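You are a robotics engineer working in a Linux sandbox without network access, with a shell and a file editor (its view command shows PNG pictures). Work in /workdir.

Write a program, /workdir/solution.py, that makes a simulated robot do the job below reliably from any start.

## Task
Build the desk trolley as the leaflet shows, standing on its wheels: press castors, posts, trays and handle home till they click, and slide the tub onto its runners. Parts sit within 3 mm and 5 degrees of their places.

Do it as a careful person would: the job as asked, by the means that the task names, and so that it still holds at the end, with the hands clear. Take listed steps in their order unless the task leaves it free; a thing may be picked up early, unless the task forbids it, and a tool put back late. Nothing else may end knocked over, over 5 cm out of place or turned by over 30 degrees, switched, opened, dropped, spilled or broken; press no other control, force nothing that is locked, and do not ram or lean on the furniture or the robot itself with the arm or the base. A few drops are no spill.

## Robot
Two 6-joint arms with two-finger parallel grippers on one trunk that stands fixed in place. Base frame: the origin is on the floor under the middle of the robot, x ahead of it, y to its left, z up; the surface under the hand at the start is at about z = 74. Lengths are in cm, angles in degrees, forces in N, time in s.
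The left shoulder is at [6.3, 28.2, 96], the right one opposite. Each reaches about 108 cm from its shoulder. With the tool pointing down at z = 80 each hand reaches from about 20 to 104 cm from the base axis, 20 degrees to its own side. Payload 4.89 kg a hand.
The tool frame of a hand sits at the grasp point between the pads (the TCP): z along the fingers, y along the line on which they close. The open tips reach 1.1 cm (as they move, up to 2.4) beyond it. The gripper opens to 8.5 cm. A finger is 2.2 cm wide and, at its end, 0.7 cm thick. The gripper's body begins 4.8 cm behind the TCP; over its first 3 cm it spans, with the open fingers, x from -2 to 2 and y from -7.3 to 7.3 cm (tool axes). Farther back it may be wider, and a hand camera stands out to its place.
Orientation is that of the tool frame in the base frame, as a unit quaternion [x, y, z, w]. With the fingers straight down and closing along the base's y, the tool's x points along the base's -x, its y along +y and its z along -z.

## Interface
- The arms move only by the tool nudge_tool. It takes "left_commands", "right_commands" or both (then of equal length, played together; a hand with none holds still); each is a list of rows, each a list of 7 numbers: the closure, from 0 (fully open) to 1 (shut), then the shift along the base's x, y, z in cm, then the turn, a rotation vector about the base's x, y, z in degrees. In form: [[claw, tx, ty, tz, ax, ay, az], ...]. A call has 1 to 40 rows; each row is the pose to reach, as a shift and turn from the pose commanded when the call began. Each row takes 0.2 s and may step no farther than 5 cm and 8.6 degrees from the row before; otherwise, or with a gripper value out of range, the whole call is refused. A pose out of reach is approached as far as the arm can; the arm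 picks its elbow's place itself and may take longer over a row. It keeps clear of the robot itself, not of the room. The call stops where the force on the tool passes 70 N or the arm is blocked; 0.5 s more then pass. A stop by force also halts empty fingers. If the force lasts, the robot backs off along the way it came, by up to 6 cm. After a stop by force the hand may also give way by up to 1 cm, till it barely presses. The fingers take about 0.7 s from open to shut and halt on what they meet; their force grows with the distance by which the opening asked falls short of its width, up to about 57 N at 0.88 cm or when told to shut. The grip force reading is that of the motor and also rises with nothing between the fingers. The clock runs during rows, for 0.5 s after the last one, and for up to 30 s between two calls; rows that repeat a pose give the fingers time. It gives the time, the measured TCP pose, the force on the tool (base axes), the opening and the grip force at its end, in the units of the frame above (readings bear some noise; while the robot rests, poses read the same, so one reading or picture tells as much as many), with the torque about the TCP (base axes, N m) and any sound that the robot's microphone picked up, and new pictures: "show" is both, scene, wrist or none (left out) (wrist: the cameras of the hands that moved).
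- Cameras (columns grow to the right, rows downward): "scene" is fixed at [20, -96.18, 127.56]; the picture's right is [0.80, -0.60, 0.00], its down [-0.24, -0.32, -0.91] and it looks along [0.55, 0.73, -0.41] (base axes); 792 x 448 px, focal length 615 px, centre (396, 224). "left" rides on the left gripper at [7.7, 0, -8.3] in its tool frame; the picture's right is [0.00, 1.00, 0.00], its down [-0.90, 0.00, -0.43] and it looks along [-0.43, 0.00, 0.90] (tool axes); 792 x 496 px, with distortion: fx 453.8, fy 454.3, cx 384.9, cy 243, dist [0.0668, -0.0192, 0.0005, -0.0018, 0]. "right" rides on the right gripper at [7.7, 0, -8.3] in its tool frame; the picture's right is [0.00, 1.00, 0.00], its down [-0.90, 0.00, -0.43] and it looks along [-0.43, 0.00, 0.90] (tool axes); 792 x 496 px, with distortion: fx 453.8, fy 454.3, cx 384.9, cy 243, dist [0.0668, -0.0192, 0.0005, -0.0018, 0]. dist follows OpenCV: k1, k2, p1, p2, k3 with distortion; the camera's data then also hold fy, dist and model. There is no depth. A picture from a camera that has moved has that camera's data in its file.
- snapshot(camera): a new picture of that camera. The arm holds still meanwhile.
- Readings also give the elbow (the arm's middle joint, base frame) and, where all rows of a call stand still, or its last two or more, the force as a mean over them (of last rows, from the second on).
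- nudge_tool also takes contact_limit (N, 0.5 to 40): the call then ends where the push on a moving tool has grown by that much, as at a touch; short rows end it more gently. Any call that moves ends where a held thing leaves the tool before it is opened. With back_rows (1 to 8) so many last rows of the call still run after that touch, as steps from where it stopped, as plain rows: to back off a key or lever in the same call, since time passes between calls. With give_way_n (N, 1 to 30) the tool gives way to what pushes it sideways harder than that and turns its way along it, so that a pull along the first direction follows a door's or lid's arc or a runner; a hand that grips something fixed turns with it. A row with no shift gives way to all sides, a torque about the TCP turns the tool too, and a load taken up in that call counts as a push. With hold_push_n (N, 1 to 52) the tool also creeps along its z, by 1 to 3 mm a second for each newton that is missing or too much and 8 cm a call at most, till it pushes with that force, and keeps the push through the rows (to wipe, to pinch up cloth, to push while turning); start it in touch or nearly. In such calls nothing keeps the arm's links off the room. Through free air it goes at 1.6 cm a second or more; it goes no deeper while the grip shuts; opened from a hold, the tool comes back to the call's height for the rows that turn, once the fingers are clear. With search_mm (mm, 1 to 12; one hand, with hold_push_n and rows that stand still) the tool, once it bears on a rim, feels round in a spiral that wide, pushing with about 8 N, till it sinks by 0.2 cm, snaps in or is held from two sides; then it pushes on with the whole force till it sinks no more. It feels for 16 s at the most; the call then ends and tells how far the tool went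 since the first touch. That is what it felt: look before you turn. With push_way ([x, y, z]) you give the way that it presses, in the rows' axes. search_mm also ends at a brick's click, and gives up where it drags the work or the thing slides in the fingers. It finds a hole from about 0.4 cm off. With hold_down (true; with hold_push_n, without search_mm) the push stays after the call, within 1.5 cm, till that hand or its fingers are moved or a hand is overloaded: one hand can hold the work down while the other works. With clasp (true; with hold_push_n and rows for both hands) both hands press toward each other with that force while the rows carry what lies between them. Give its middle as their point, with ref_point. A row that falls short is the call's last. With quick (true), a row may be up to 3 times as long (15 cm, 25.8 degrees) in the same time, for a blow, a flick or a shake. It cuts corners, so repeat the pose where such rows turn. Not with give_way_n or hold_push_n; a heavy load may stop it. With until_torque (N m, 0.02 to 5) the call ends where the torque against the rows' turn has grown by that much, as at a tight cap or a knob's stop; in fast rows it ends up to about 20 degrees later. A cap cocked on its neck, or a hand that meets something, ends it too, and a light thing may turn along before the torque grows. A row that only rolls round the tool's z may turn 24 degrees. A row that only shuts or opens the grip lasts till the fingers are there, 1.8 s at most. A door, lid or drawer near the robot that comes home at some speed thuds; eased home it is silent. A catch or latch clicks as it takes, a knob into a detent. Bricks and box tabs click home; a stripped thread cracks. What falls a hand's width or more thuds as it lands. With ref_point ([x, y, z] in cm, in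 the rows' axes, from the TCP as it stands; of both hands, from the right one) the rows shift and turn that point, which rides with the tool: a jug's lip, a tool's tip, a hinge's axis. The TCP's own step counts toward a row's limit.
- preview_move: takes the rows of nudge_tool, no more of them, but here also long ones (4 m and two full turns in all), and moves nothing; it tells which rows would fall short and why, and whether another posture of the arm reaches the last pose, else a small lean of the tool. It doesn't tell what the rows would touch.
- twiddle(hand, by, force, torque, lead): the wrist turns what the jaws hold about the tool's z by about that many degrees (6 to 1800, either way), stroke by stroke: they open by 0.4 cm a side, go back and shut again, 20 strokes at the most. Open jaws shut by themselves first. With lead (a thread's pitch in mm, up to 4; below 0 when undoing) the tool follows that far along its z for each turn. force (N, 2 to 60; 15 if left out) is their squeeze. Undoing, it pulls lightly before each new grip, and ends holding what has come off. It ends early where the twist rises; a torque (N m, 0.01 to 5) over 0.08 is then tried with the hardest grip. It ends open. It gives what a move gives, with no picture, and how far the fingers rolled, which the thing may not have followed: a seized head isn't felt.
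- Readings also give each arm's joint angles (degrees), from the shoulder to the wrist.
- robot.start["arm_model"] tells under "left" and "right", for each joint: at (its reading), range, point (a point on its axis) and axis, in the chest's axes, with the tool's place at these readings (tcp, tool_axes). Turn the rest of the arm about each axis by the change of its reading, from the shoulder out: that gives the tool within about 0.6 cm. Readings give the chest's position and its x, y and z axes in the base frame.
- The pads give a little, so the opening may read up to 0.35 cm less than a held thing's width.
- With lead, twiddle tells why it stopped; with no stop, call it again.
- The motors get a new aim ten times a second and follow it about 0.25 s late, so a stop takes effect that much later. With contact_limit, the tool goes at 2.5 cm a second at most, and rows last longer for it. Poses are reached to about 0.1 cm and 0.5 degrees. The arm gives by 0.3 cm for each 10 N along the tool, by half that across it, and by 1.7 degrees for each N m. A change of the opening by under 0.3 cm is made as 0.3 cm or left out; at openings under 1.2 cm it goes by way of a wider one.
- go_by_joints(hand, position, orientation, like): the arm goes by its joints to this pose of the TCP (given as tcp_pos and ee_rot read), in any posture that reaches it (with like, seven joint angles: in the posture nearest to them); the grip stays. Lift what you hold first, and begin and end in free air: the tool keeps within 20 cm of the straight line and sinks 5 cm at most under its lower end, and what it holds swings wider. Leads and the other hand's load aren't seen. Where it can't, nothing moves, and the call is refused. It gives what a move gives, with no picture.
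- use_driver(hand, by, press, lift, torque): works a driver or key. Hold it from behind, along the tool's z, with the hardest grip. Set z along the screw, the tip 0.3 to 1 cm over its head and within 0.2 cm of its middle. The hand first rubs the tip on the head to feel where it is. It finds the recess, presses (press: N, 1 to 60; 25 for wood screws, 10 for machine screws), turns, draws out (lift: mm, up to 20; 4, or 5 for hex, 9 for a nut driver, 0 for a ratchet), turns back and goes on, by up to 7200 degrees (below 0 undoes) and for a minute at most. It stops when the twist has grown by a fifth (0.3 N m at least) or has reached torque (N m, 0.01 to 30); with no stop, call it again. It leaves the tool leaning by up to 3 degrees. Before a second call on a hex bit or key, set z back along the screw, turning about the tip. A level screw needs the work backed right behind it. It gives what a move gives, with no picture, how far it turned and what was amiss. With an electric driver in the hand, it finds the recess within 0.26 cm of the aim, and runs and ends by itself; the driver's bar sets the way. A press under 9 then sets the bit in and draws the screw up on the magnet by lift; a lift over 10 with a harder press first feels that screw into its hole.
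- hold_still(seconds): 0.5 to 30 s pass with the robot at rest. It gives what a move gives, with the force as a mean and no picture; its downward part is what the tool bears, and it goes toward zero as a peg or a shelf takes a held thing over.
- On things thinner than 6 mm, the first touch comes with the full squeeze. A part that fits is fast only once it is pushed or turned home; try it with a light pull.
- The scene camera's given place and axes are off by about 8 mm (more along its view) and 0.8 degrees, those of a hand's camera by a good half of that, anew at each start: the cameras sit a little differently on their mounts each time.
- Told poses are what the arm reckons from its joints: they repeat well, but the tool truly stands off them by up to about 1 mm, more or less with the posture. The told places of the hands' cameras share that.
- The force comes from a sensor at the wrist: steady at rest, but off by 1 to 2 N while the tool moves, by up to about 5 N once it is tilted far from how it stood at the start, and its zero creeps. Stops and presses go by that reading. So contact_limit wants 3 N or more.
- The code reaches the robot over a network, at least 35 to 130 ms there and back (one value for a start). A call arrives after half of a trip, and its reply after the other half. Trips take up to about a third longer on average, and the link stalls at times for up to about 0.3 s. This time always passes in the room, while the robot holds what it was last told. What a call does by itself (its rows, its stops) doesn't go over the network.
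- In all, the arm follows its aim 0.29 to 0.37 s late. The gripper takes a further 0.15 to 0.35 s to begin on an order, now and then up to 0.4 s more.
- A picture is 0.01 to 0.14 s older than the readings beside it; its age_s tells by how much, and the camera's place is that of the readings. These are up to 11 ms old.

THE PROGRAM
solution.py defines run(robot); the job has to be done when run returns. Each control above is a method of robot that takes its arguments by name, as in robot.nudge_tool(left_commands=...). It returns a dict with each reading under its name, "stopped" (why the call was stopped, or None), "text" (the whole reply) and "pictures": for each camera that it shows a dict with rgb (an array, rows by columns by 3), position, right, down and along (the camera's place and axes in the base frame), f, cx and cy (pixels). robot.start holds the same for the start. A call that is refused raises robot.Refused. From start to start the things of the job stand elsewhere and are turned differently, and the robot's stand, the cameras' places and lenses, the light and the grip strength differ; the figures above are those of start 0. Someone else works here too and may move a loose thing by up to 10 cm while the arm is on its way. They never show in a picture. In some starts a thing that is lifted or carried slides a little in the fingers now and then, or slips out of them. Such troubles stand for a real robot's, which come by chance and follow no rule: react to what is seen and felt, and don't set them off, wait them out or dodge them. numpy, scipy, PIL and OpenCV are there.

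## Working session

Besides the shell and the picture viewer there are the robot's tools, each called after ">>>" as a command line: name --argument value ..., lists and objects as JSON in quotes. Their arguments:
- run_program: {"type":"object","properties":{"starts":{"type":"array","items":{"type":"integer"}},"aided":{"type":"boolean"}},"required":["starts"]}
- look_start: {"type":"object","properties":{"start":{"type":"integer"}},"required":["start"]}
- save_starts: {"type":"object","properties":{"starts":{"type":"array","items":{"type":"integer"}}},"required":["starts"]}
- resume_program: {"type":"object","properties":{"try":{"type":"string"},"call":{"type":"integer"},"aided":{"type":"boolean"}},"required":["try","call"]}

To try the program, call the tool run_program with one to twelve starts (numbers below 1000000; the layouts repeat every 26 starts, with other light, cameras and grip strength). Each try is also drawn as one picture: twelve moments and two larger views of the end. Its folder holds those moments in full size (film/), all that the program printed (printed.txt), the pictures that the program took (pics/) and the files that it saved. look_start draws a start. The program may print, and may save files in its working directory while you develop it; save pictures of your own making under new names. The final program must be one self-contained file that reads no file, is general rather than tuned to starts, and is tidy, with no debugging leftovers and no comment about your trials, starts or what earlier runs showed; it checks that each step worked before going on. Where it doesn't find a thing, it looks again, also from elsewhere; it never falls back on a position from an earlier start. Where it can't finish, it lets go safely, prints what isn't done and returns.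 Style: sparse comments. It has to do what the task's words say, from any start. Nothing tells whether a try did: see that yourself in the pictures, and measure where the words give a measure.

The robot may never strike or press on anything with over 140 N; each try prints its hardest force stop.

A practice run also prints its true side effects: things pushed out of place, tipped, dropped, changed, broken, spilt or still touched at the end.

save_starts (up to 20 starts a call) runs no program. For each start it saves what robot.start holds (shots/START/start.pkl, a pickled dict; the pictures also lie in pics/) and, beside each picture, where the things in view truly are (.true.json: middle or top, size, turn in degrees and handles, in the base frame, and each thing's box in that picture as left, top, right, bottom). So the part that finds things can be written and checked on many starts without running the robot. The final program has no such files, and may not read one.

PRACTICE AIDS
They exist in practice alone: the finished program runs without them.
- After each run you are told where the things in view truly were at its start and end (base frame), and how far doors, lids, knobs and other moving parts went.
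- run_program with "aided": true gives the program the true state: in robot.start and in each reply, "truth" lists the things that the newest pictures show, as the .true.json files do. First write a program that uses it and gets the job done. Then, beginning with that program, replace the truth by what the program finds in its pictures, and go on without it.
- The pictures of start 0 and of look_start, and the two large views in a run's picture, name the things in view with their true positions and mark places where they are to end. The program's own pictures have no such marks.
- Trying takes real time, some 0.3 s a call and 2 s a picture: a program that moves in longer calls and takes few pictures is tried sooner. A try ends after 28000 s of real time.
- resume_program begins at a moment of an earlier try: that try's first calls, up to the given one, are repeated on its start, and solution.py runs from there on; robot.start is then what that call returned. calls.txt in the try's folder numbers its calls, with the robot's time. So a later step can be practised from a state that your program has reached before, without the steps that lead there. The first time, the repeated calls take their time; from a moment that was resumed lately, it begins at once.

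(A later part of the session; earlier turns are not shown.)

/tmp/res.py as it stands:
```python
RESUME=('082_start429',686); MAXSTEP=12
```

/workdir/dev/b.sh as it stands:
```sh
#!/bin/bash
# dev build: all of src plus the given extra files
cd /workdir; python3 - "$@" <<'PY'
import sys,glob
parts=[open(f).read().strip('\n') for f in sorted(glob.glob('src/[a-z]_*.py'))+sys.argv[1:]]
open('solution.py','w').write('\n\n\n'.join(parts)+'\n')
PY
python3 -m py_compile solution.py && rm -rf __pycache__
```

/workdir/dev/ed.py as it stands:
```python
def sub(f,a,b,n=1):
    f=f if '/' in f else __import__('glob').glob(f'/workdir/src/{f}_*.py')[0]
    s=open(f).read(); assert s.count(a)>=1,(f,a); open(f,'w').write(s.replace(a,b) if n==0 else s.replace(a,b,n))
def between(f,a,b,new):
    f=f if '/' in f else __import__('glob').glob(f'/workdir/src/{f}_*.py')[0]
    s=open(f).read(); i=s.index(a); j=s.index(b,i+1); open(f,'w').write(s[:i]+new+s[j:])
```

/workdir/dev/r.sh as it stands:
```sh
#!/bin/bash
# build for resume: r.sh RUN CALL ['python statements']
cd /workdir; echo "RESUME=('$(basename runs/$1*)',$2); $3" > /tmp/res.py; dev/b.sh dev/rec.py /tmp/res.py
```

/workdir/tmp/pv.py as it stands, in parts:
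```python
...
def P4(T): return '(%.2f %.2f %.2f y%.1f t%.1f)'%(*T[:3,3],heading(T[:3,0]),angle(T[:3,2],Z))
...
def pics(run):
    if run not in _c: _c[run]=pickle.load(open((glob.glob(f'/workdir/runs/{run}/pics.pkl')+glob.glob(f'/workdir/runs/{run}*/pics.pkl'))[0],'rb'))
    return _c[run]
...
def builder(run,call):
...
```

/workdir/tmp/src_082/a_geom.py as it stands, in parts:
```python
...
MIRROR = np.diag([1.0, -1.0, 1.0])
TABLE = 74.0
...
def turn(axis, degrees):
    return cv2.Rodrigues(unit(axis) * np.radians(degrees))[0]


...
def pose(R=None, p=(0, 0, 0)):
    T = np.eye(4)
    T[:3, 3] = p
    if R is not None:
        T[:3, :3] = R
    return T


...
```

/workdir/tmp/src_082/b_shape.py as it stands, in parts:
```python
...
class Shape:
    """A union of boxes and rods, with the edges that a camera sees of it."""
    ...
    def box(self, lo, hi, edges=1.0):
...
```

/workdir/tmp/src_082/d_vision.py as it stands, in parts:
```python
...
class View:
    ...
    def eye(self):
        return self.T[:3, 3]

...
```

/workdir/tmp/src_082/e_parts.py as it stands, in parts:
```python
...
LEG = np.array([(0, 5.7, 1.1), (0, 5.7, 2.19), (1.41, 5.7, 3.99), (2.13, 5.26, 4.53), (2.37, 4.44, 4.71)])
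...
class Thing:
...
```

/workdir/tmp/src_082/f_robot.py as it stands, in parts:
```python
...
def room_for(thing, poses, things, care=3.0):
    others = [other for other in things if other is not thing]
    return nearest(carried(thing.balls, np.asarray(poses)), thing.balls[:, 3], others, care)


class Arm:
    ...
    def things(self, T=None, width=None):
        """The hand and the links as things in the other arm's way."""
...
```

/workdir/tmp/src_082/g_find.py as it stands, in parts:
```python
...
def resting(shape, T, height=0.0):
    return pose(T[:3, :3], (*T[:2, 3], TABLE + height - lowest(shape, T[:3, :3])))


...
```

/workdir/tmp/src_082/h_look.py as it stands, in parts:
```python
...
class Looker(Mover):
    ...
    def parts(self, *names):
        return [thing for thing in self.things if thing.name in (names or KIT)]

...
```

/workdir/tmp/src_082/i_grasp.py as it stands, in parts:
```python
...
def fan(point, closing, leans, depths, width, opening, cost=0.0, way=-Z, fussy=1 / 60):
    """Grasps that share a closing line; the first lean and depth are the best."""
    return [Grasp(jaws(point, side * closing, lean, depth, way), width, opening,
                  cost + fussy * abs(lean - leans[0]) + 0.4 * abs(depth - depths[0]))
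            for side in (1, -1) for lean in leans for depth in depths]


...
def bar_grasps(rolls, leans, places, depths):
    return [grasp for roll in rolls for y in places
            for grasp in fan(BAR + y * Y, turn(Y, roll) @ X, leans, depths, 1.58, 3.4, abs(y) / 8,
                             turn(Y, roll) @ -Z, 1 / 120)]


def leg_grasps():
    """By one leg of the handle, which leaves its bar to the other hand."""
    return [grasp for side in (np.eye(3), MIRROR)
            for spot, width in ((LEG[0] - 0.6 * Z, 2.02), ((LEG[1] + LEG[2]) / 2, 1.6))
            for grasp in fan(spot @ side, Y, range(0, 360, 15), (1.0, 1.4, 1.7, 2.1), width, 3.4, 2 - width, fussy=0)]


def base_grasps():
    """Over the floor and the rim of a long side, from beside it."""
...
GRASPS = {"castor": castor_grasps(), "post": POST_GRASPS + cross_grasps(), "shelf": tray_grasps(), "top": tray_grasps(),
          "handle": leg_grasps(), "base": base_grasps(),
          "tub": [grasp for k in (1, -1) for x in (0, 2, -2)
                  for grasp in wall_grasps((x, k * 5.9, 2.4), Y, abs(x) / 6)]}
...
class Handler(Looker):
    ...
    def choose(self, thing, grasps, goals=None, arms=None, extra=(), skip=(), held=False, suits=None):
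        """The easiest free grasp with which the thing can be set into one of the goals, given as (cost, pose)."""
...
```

>>> resume_program --try "082_start429" --call 792 --aided true

```text
start 429: the program ran to its end; ended at 1620 s after 149 calls; force stops 0; side effects: none; picture: runs/084_start429/film.png
truly, at the start (base frame, cm): desk trolley base middle [86.5, -16.5, 75.3], turned -90.0 degrees; small hanging tub middle [73.9, -53.4, 75.8], turned -91.0 degrees; small castor middle [83.6, -32.2, 74.7], turned -125.0 degrees; small castor middle [69.0, -22.9, 74.7], turned -106.0 degrees; small castor middle [72.1, -63.1, 74.7], turned -174.0 degrees; small castor middle [87.7, -31.6, 74.7], turned 74.0 degrees; short post middle [75.3, 24.0, 79.5], turned -103.0 degrees; short post middle [74.2, 19.2, 79.5], turned -103.0 degrees; short post middle [73.1, 14.3, 79.5], turned -103.0 degrees; short post middle [72.0, 9.4, 79.5], turned -103.0 degrees; desk trolley shelf middle [93.2, 19.5, 75.3], turned 93.0 degrees; desk trolley top middle [94.4, -55.3, 75.8], turned 88.0 degrees; small push handle middle [82.3, -0.9, 78.3], turned -89.0 degrees; short post middle [80.5, 22.8, 79.5], turned -103.0 degrees; short post middle [79.4, 18.0, 79.5], turned -103.0 degrees; short post middle [78.3, 13.1, 79.5], turned -103.0 degrees
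truly, at the end (base frame, cm): desk trolley base middle [82.2, -17.2, 80.4], turned 107.0 degrees; small hanging tub middle [73.9, -53.4, 75.8], turned -91.0 degrees; short post middle [75.3, 24.0, 79.5], turned -103.0 degrees; short post middle [79.4, -27.6, 95.5], turned 24.0 degrees; short post middle [74.2, -10.0, 85.4], turned -97.0 degrees; short post middle [79.4, -27.6, 85.4], turned -174.0 degrees; desk trolley shelf middle [82.2, -17.2, 90.5], turned 107.0 degrees; desk trolley top middle [94.4, -55.3, 75.8], turned 88.0 degrees; small push handle middle [82.3, -0.9, 78.3], turned -89.0 degrees; short post middle [80.5, 22.8, 79.5], turned -103.0 degrees; short post middle [90.3, -24.3, 95.5], turned 95.0 degrees; short post middle [85.1, -6.7, 85.4], turned -164.0 degrees; short post middle [90.3, -24.3, 85.4], turned 62.0 degrees; small castor hood middle [74.9, -10.0, 76.2], turned to 148.8 degrees (shut 0.0, open 360.0); small castor wheel middle [75.1, -10.0, 75.5], turned to -81.7 degrees (shut 0.0, open 360.0); small castor hood middle [84.4, -6.9, 76.2], turned to -139.2 degrees (shut 0.0, open 360.0)
truly, parts that move: small castor hood turns from 0 (shut) to 360 (open) degrees: -135 at the start, -138.1 to -135 on the way, -138.1 at the end; small castor wheel turns from 0 (shut) to 360 (open) degrees: 76.2 at the start, 74.4 to 76.2 on the way, 74.4 at the end; small castor hood turns from 0 (shut) to 360 (open) degrees: 144.1 at the start, 144.1 to 146.7 on the way, 146.7 at the end; small castor wheel turns from 0 (shut) to 360 (open) degrees: -77.7 at the start, -77.7 to -77.7 on the way, -77.7 at the end; small castor hood turns from 0 (shut) to 360 (open) degrees: -84.3 at the start, -84.3 to -84 on the way, -84 at the end; small castor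 wheel turns from 0 (shut) to 360 (open) degrees: -59.9 at the start, -59.9 to -56.5 on the way, -56.6 at the end; small castor hood turns from 0 (shut) to 360 (open) degrees: -85.1 at the start, -86.1 to -85.1 on the way, -86 at the end; small castor hood turns from 0 (shut) to 360 (open) degrees: -137.8 at the start, -137.8 to -137.8 on the way, -137.8 at the end
go
```

```bash
cd /workdir; cut -c1-220 runs/084_start429/log.txt; sed -n '39,64p' runs/080_start40[0-3]/log.txt | grep -c move_trolley; for r in runs/080*; do echo -n "$(grep -c move_trolley $r/log.txt) "; done
```

```text
[687 p0 1s] == step 11 wall 158
[687 p0 1s] recover
[715 p12 7s]    take_stock -> base(82.22 -17.22 79.08 y-72.3 t0.0) top(94.44 -55.35 75.11 y88.2 t0.1) tub(73.91 -53.42 74.03 y88.9 t0.1) handle(82.29 0.46 76.03 y-88.8 t0.3) 3 4
[715 p12 7s] mount_post [9.2 5.7 0. ] 1
[715 p12 7s] draw_out post(90.41 -24.30 92.25 y-74.0 t4.1) (9.20 5.70 12.71 y0.0 t0.0)
[722 p15 7s]    examine -> post(90.36 -24.28 92.38 y-74.0 t4.2) pics [12, 13, 14] scores [0.76]
[722 p15 7s] steady left   3.6
[729 p16 8s]    approach -> left base(82.08 -17.27 79.15 y-72.2 t0.2) G(w0.6 o3.0 c0.62) tool (74.36 -14.31 92.72 y-72.1 t175.0) pics [15] scores [0.8]
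[732 p17 8s]    close -> 0.65
[733 p18 8s]    steady -> base(82.30 -17.24 79.08 y-72.3 t0.0) pics [17] scores [0.34]
[740 p19 8s]    approach -> right post(90.44 -24.23 92.37 y-72.4 t4.1) G(w2.0 o3.6 c0.17) tool (89.98 -24.47 99.76 y-131.5 t156.4) pics [18] scores [0.76]
[742 p19 8s]    close -> 1.99
[751 p21 9s]    measure -> post(90.57 -24.41 95.11 y-71.9 t0.8) base(82.21 -17.14 79.12 y-72.1 t0.1) hold [ 2.52 -0.    6.96]  pics [19, 20] scores [0.75, 0.79]
[755 p21 9s]    dip [-0.06 -0.01  0.79] [ 0.2 -0.3  8.2]
[755 p21 9s]    insert -> [-0.06 -0.01  0.79] [ 0.2 -0.3  8.2] tool (90.38 -24.15 100.05 y-131.8 t159.8)
[755 p21 9s]    relax (90.38 -24.15 100.05 y-131.8 t159.8) [ 0.2 -0.3  8.2] False
[758 p21 9s] poke post(90.43 -24.14 91.85 y-72.1 t0.1) [0.   0.   8.55] 
[758 p21 9s] steady left   0.0
[764 p22 9s]    approach -> left base(82.14 -17.16 79.14 y-72.2 t0.2) G(w0.6 o3.0 c0.61) tool (76.34 -20.46 92.96 y107.7 t155.1) pics [21] scores [0.64]
[767 p23 9s]    close -> 0.65
[768 p24 9s]    steady -> base(82.24 -17.13 79.13 y-72.2 t0.1) pics [23] scores [0.36]
[775 p25 9s]    approach -> right post(90.72 -23.86 91.94 y-72.1 t0.1) G(w0.0 o0.0 c0.32) tool (90.46 -24.05 103.69 y-131.7 t171.8) pics [24] scores [0.65]
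[781 p25 9s]    heard: snap
[781 p25 9s]    relax (90.45 -24.06 102.78 y-131.6 t171.5) [-0.2  0.8 19.2] True
[785 p25 9s] == step 12 wall 316
[785 p25 9s] mount_post [ 9.2 -5.7  0. ] 1
[793 p26 10s]    approach -> right post(74.48 19.28 75.64 y1.6 t0.3) G(w2.0 o3.6 c0.17) tool (74.52 19.26 83.06 y-163.3 t160.3) pics [25] scores [0.81]
[795 p26 10s]    close -> 1.96
[803 p28 10s]    measure -> post(80.02 -27.83 95.35 y138.0 t1.4) base(82.28 -17.25 79.13 y-72.5 t0.1) hold [2.89 0.03 6.69]  pics [26, 27] scores [0.67, 0.79]
[807 p28 10s]    dip [0.01 0.01 0.39] [0.5 0.2 0.4]
[807 p28 10s]    insert -> [0.01 0.01 0.39] [0.5 0.2 0.4] tool (79.34 -27.57 99.52 y-27.5 t158.6)
[807 p28 10s]    relax (79.34 -27.57 99.52 y-27.5 t158.6) [0.5 0.2 0.4] False
[810 p28 10s] poke post(79.58 -27.75 91.84 y137.5 t0.1) [0.   0.   8.55] 
[810 p28 10s] steady left   0.0
[814 p29 11s]    approach -> left base(82.30 -17.14 79.11 y-73.3 t0.3) G(w0.6 o3.0 c0.33) tool (75.17 -16.28 92.65 y106.7 t170.1) pics [28] scores [0.77]
[817 p30 11s]    close -> 0.65
[818 p31 11s]    steady -> base(82.30 -17.24 79.14 y-72.7 t0.1) pics [30] scores [0.69]
[825 p32 11s]    approach -> right post(79.44 -27.56 91.86 y137.5 t0.1) G(w0.0 o0.0 c0.00) tool (79.43 -27.55 103.46 y-42.5 t179.5) pics [31] scores [0.78]
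[831 p32 11s]    heard: snap
[831 p32 11s]    relax (79.46 -27.56 102.64 y-42.2 t179.3) [-2.4 -0.4 24.6] True
[835 p32 11s] == step 13 wall 400
[835 p32 11s] end
0
1 0 1 1 1 1 1 1 1 1 1 7 
```

```bash
cd /workdir; cp -r src tmp/src_084; grep -n 'step 16' runs/082_start417/log.txt; sed -n '/== step 16/,$p' runs/082_start417/log.txt | cut -c1-200 | head -40; cd tmp; sed -n 1,60p pv.py
```

```text
235:[933 p199 156s] == step 16 wall 1541
[933 p199 156s] == step 16 wall 1541
[933 p199 156s] mount_handle
[939 p202 157s]    examine -> handle(102.28 3.11 76.56 y-141.6 t133.1) pics [201, 200, 199] scores [0.75]
[939 p202 157s] make_room handle(102.28 3.11 76.56 y-141.6 t133.1)
[939 p202 157s] move_trolley 
[939 p202 157s] carry_base  
[946 p203 158s]    approach -> right base(84.23 -11.33 79.15 y-89.7 t0.1) G(w0.6 o3.0 c0.29) tool (77.68 -11.64 102.84 y90.1 t174.9) pics [202] scores [0.8]
[948 p203 158s]    close -> 0.64
[949 p203 158s] set_down right (80.10 -11.45 79.08 y-90.0 t0.0)
[951 p203 158s]    STOP row 12 (right hand): touch; the [73.49, -11.7, 102.8] [1.5, -0.1, -4.9]
[951 p203 158s]    relax (73.52 -11.74 102.85 y89.6 t174.8) [-0.7 -0.4 -3.8] True
[958 p204 158s]    locate_trolley -> base(80.08 -11.52 79.13 y-90.5 t0.0) pics [203] scores [0.76]
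[964 p207 159s]    examine -> handle(102.29 3.09 76.53 y-141.7 t133.0) pics [205, 206, 204] scores [0.73]
[964 p207 159s] make_room handle(102.29 3.09 76.53 y-141.7 t133.0)
[964 p207 159s] move_trolley 
[964 p207 160s] carry_base  
[964 p207 160s] !! make_room the handle can't be gripped where it lies pics [205, 206, 204] scores [0.73]
[964 p207 160s] recover
[991 p219 163s]    take_stock -> base(80.06 -11.55 79.11 y-90.5 t0.1) tub(78.89 -60.94 74.10 y1.2 t0.1) handle(102.23 3.13 76.53 y-141.7 t133.0) 3 0
[991 p219 163s]      TRUE posts 8 [('base', [80.1, -11.5, 80.4], 90.0, 0), ('tub', [78.9, -60.9, 75.8], 1.0, 0), ('castor', [85.9, -2.3, 78.2], 46.0, 180), ('castor', [85.7, -20.7, 78.2], -50.0, 180),
[991 p219 163s] mount_handle
[998 p222 163s]    examine -> handle(102.28 3.10 76.54 y-141.6 t133.0) pics [221, 220, 219] scores [0.74]
[998 p222 163s] make_room handle(102.28 3.10 76.54 y-141.6 t133.0)
[998 p222 164s] move_trolley 
[998 p222 164s] carry_base  
[998 p222 164s] !! make_room the handle can't be gripped where it lies pics [221, 220, 219] scores [0.74]
[998 p222 164s] recover
[1024 p234 167s]    take_stock -> base(80.07 -11.54 79.08 y-90.4 t0.2) tub(78.87 -60.97 74.08 y1.2 t0.1) handle(102.25 3.12 76.54 y-141.6 t133.0) 3 0
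[1024 p234 167s]      TRUE posts 8 [('base', [80.1, -11.5, 80.4], 90.0, 0), ('tub', [78.9, -60.9, 75.8], 1.0, 0), ('castor', [85.9, -2.3, 78.2], 46.0, 180), ('castor', [85.7, -20.7, 78.2], -50.0, 180)
[1024 p234 167s] mount_handle
[1031 p237 168s]    examine -> handle(102.27 3.08 76.54 y-141.6 t133.0) pics [235, 236, 234] scores [0.72]
[1031 p237 168s] make_room handle(102.27 3.08 76.54 y-141.6 t133.0)
[1031 p237 168s] move_trolley 
[1031 p237 169s] carry_base  
[1031 p237 169s] !! make_room the handle can't be gripped where it lies pics [235, 236, 234] scores [0.72]
[1031 p237 169s] recover
[1059 p249 171s]    take_stock -> base(80.06 -11.54 79.13 y-90.5 t0.1) tub(78.87 -60.96 74.10 y1.2 t0.1) handle(102.26 3.14 76.53 y-141.7 t133.0) 3 0
[1059 p249 171s]      TRUE posts 8 [('base', [80.1, -11.5, 80.4], 90.0, 0), ('tub', [78.9, -60.9, 75.8], 1.0, 0), ('castor', [85.9, -2.3, 78.2], 46.0, 180), ('castor', [85.7, -20.7, 78.2], -50.0, 180)
[1059 p249 171s] mount_handle
[1066 p252 172s]    examine -> handle(102.29 3.08 76.54 y-141.6 t132.9) pics [251, 250, 249] scores [0.73]
#!/usr/bin/env python3
"""pv.py RUN n n n [-k zoom] [-c cols] [-raw] [-z size]: logged pictures with their fits -> tmp/a.png"""
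import sys; sys.path.insert(0,'/workdir/tmp')
from dv import *
load_src('abcdefghij',globals())
def P4(T): return '(%.2f %.2f %.2f y%.1f t%.1f)'%(*T[:3,3],heading(T[:3,0]),angle(T[:3,2],Z))
def mkshape(d):
    s=Shape(); s.__dict__.update(d); s.tubes=[t if len(t)==6 else (*t,np.zeros(3)) for t in s.tubes]; return s
_c={}
def pics(run):
    if run not in _c: _c[run]=pickle.load(open((glob.glob(f'/workdir/runs/{run}/pics.pkl')+glob.glob(f'/workdir/runs/{run}*/pics.pkl'))[0],'rb'))
    return _c[run]
def view(run,n,cam=None):
    d=pics(run)[n]; p=dict(d['pic']); p['rgb']=cv2.imdecode(np.fromfile(f'/workdir/runs/{run}/pics.bin',np.uint8,p['rgb'][1],offset=p['rgb'][0]) if isinstance(p['rgb'],tuple) else p['rgb'],1); h=d['cam']; o='left' if h=='right' else 'right'
    if cam is None: cam=Camera(); cam.error=d['err']; cam.offset=d.get('off',np.zeros(3)); cam.cast=d.get('cast')
    v=View(p,cam,[(hand_shape(round(max(d['w'][h],0),1),False),d['T'][h]),(hand_shape(round(max(d['w'][o],0),1)),d['T'][o])]); v.d=d; v.n=n
    return v
def states(run): return pickle.load(open((glob.glob(f'/workdir/runs/{run}/states.pkl')+glob.glob(f'/workdir/runs/{run}*/states.pkl'))[0],'rb'))
def builder(run,call):
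    class R: pass
    d=pickle.load(open(f'/workdir/tmp/states/{run}.pkl','rb')) if call is None else states(run)[call]
    s=Builder.__new__(Builder); s.left,s.right=s.arms=[Arm(h) for h in HANDS]; s.random=np.random.default_rng(1); s.snapped=False
    s.wanted=dict(d['wanted']); s.things=[]
    for t in d['things']:
        th=Thing(t['name'],mkshape(t['shape'])); th.__dict__.update({k:v for k,v in t.items() if k!='shape'}); s.things.append(th)
    s.table,s.leaflet,s.trolley=s.things[:3]; s.holders=s.parts('holder'); s.wheel_seats=[]; s.scatter=3.0; s.calibrated=True; s.upset=False; s.tub_off=0; s.unloaded=np.zeros(3); s.__dict__.update(d.get('more',{})); s.tub=(s.parts('hanging tub') or [None])[0]
    for a,o in zip(s.arms,d.get('offs',[])): a.camera.offset=o
    for a,(e,c,claw,T,w) in zip(s.arms,d['arms']): a.camera.error,a.camera.cast,a.claw,a.T,a.aim,a.width=e,c,claw,T,T,w
    return s
if __name__=='__main__':
    a=sys.argv[1:]; opt=lambda k,d: float(a.pop(a.index(k)+1)) if k in a else d
    k,c,z,sc=opt('-k',1),opt('-c',2),opt('-z',0),opt('-s',1); ims=[]; ns=[int(x) for x in a[1:] if x.isdigit()]
    for n in ns:
        v=view(a[0],n); fits=[] if '-raw' in a else [(mkshape(s),T) for s,T,_ in v.d['fits'][-2:]]
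        mid=lambda f: apply(f[1],np.mean(f[0].bounds(),0))
        if "-lab" in a: v.rgb=(PAL[v.label][...,::-1]/1.15).astype(np.uint8)
        ims.append(overlay(v,fits,k,0.15,mid((mkshape(v.d['fits'][-2:][0][0]),v.d['fits'][-2:][0][1])) if z else None,z,flip=True))
    mont(ims,int(c),'/workdir/tmp/a.png',sc,labels=ns)
```

```bash
cd /workdir/tmp; python3 pv.py 082_start417 199 200 201 219 -c 2 | tail -3; cat k4.py
```

```text
from pv import *
run='081_start413'
st=states(run); print(list(st))
call=max(k for k in st if isinstance(k,int))
s=builder(run,call)
c=s.parts('castor')[0]; print(P4(c.T))
T=[T for n,T in pics(run)[153]['things'] if n=='castor'][0]; c.T=T; print(P4(c.T))
for t in s.things[1:]: print(t.name,P4(t.T),round(float(room_for(c,[c.T],[t],30)[0]),1)) if t.name!='post' else 0
for skip in ([],[s.trolley],[s.leaflet],s.parts('top'),s.things[2:],s.things[1:]):
    p=s.any_grasp(c,skip); print([t.name for t in skip][:3], p and (round(p.cost,2),p.arm.name,P4(c.T@p.grasp.T)))
```

View /workdir/tmp/a.png

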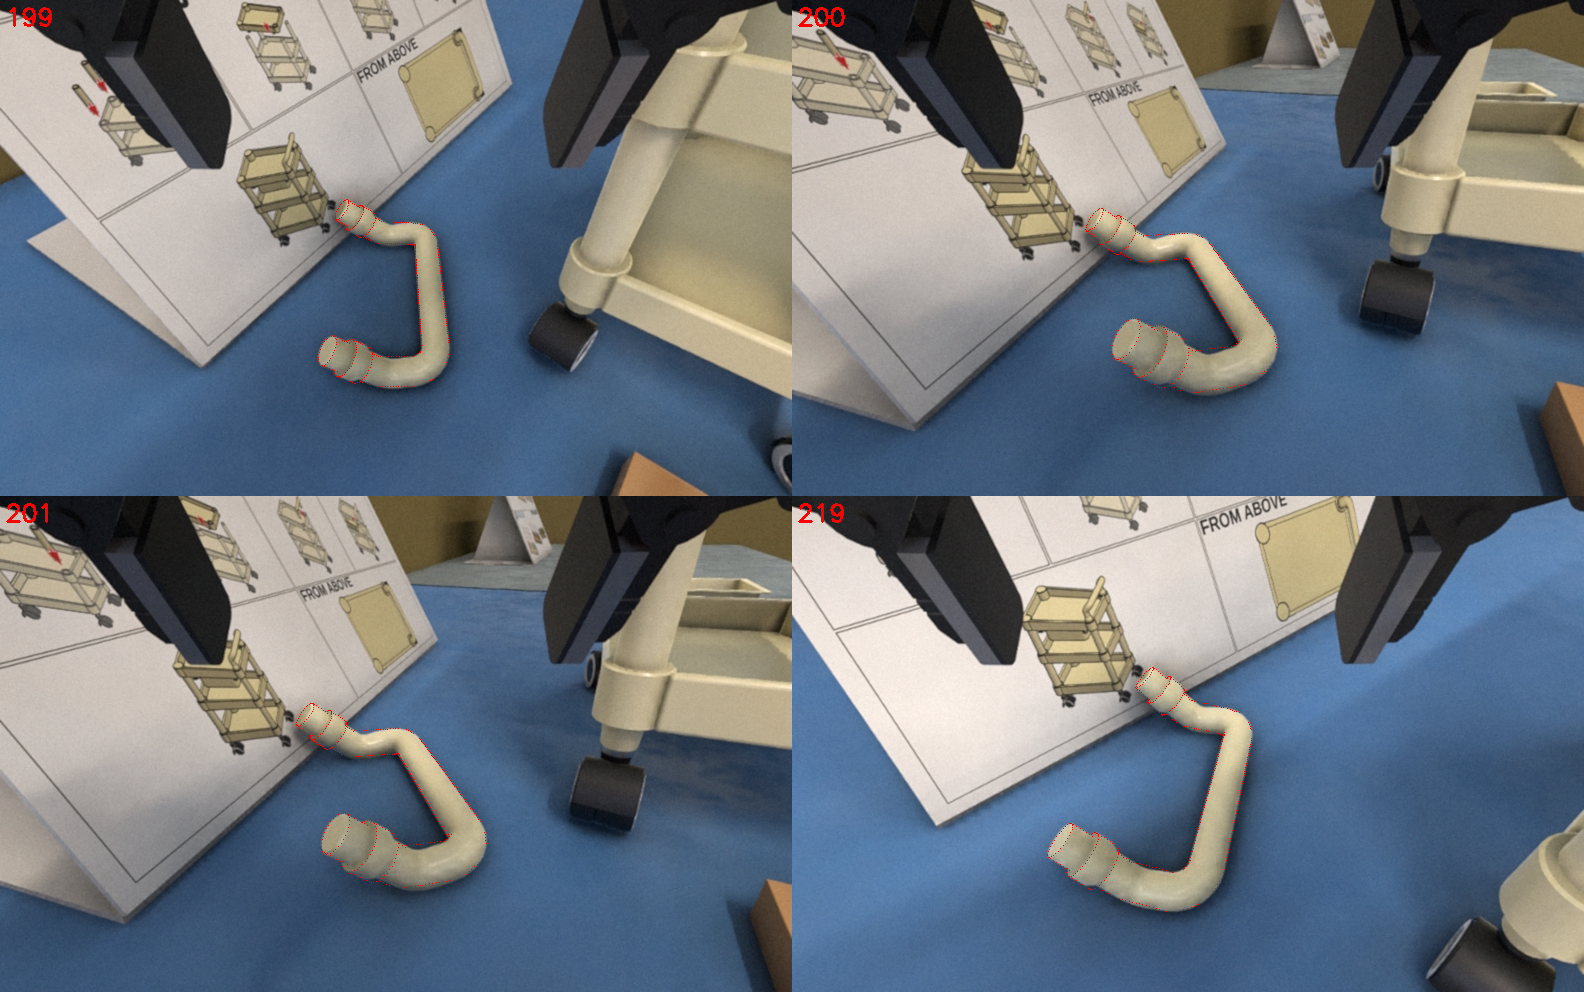

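```bash
cd /workdir/tmp; cat > k5.py <<'E'
from pv import *
run='082_start417'
s=builder(run,933)
h=s.parts('handle')[0]; print(P4(h.T))
d=pics(run)[222]
for n,T in d['things']:
    if n=='handle': h.T=T
    if n=='base': s.trolley.T=T
print(P4(h.T),P4(s.trolley.T))
import time
def spun(spins):
    return [g for side in (np.eye(3),MIRROR) for spin in spins for g in fan((LEG[0]-0.6*Z)@side, turn(Z,spin)@Y, range(0,360,15),(1.0,1.7),2.02,3.4,1.0,fussy=0)]
def bars():
    return bar_grasps(range(0,360,15),(0,20,-20,35,-35),(0,2.5,-2.5),(1.0,1.7))
for name,G in (('old',GRASPS['handle']),('spun',spun((30,-30,60,-60,90))),('spun45',spun((45,-45,90))),('bar',bars())):
    t=time.time()
    apron = Thing("apron", Shape().box((-8, -99, -1), (0, 99, 0), 0), pose(None, (s.table.edge, 0, TABLE)))
    p=s.choose(h,G,extra=[apron]); print(name,len(G),p and (round(p.cost,2),p.arm.name,P4(h.T@p.grasp.T),P4(p.grasp.T)),round(time.time()-t,1))
# random lying poses
rng=np.random.default_rng(0); lays=[h.T[:3,:3]]
res=collections.Counter()
G1=GRASPS['handle']+spun((45,-45,90)); G2=G1+bars()
for k in range(60):
    T=resting(h.shape,pose(turn(Z,rng.uniform(0,360))@lays[0],(rng.uniform(68,104),rng.uniform(-50,30),76)))
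    h.T=T
    if room_for(h,[T],s.things[1:]).min()<0.1: continue
    r=tuple(bool(s.choose(h,G,extra=[apron])) for G in (GRASPS['handle'],G1,G2)); res[r]+=1
print(res)
E
OMP_NUM_THREADS=1 python3 k5.py
```

```text
(102.26 3.12 76.54 y-141.5 t133.8)
(102.28 3.10 76.54 y-141.6 t133.0) (80.06 -11.55 79.11 y-90.5 t0.1)
old 768 None 0.1
spun 960 (np.float64(1.48), 'left', '(97.81 7.77 77.72 y-156.7 t152.8)', '(1.27 6.44 -0.35 y30.0 t60.0)') 0.0
spun45 576 (np.float64(1.78), 'left', '(98.17 8.20 77.65 y-171.9 t148.0)', '(0.85 6.55 -0.70 y45.0 t45.0)') 0.0
bar 1440 None 0.4
Counter({(True, True, True): 26, (False, True, True): 2})
```

```bash
cd /workdir; PYTHONPATH=dev python3 - <<'E'
from ed import *
between('i','def leg_grasps():','def base_grasps():','''def leg_grasps():
    """By one leg of the handle, which leaves its bar to the other hand."""
    collar, bend = LEG[0] - 0.6 * Z, (LEG[1] + LEG[2]) / 2
    spots = [(bend, 1.6, 0)] + [(collar, 2.02, spin) for spin in (0, 30, -30, 60, -60)]
    return [grasp for side in (np.eye(3), MIRROR) for spot, width, spin in spots
            for grasp in fan(spot @ side, turn(Z, spin) @ Y, range(0, 360, 15), (1.0, 1.4, 1.7, 2.1), width, 3.4,
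                             2 - width + abs(spin) / 30, fussy=0)]


''')
E
dev/r.sh 082_start417 933 "MAXSTEP=16"
```

```text
(no output)
```

>>> resume_program --try "082_start417" --call 933 --aided false

```text
start 417: the program ran to its end; ended at 1846 s after 86 calls; force stops 0; side effects: none; picture: runs/085_start417/film.png
truly, at the start (base frame, cm): desk trolley base middle [86.5, -11.5, 75.3], turned -90.0 degrees; small hanging tub middle [78.9, -60.9, 75.8], turned 1.0 degrees; small castor middle [74.2, -17.1, 74.7], turned -139.0 degrees; small castor middle [84.2, -47.3, 74.7], turned 51.0 degrees; small castor middle [70.7, -10.1, 74.7], turned 41.0 degrees; short post middle [72.2, 31.8, 79.5], turned -80.0 degrees; short post middle [73.0, 26.9, 79.5], turned -80.0 degrees; short post middle [73.9, 22.0, 79.5], turned -80.0 degrees; short post middle [74.7, 17.0, 79.5], turned -80.0 degrees; desk trolley shelf middle [95.5, 31.6, 75.3], turned -105.0 degrees; desk trolley top middle [97.8, -44.2, 75.8], turned -81.0 degrees; small push handle middle [99.2, -0.3, 75.7], turned 176.0 degrees; short post middle [77.5, 32.7, 79.5], turned -80.0 degrees; short post middle [78.3, 27.8, 79.5], turned -80.0 degrees; short post middle [79.2, 22.9, 79.5], turned -80.0 degrees; short post middle [80.0, 18.0, 79.5], turned -80.0 degrees
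truly, at the end (base frame, cm): desk trolley base middle [84.2, -11.4, 80.4], turned 90.0 degrees; small hanging tub middle [78.9, -60.9, 75.8], turned 1.0 degrees; short post middle [78.5, -2.2, 95.5], turned 70.0 degrees; short post middle [90.0, -20.5, 95.5], turned -165.0 degrees; short post middle [78.5, -2.2, 85.4], turned -5.0 degrees; short post middle [78.6, -20.6, 85.4], turned 40.0 degrees; desk trolley shelf middle [84.2, -11.4, 90.5], turned -90.0 degrees; desk trolley top middle [84.2, -11.4, 100.1], turned -90.0 degrees; small push handle middle [84.3, -21.8, 104.4], turned -90.0 degrees; short post middle [78.6, -20.6, 95.5], turned -41.0 degrees; short post middle [90.0, -20.5, 85.4], turned 180.0 degrees; small castor hood middle [77.9, -1.8, 76.2], turned to -4.9 degrees (shut 0.0, open 360.0); small castor wheel middle [77.7, -1.7, 75.5], turned to -3.4 degrees (shut 0.0, open 360.0); small castor hood middle [90.0, -1.4, 76.2], turned to -36.7 degrees (shut 0.0, open 360.0); small castor wheel middle [90.0, -1.2, 75.5], turned to 14.8 degrees (shut 0.0, open 360.0); handle block middle [77.0, 5.5, 74.9], turned -90.0 degrees
truly, parts that move: small castor hood turns from 0 (shut) to 360 (open) degrees: 25.6 at the start, -5.1 to 25.6 on the way, -4.9 at the end; small castor hood turns from 0 (shut) to 360 (open) degrees: 25.6 at the start, 25.5 to 25.6 on the way, 25.5 at the end; small castor hood turns from 0 (shut) to 360 (open) degrees: 87.9 at the start, 87.9 to 88.2 on the way, 88.2 at the end; small castor hood turns from 0 (shut) to 360 (open) degrees: -5.1 at the start, -5.8 to -5.1 on the way, -5.8 at the end; small castor wheel turns from 0 (shut) to 360 (open) degrees: -1.3 at the start, -3.4 to -1.3 on the way, -3.4 at the end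; small castor hood turns from 0 (shut) to 360 (open) degrees: -37.3 at the start, -37.5 to -36.2 on the way, -36.7 at the end; small castor hood turns from 0 (shut) to 360 (open) degrees: -4 at the start, -4.9 to -3.7 on the way, -4.9 at the end; small castor hood turns from 0 (shut) to 360 (open) degrees: -10 at the start, -11.8 to -10 on the way, -11.8 at the end
```

```bash
cd /workdir; awk 'length>120' src/*.py; rm -rf tmp/src_085; cp -r src tmp/src_085; dev/b.sh dev/rec.py; df -h /workdir | tail -1
```

```text
/dev/vda        252G   23G   59G  29% /
```

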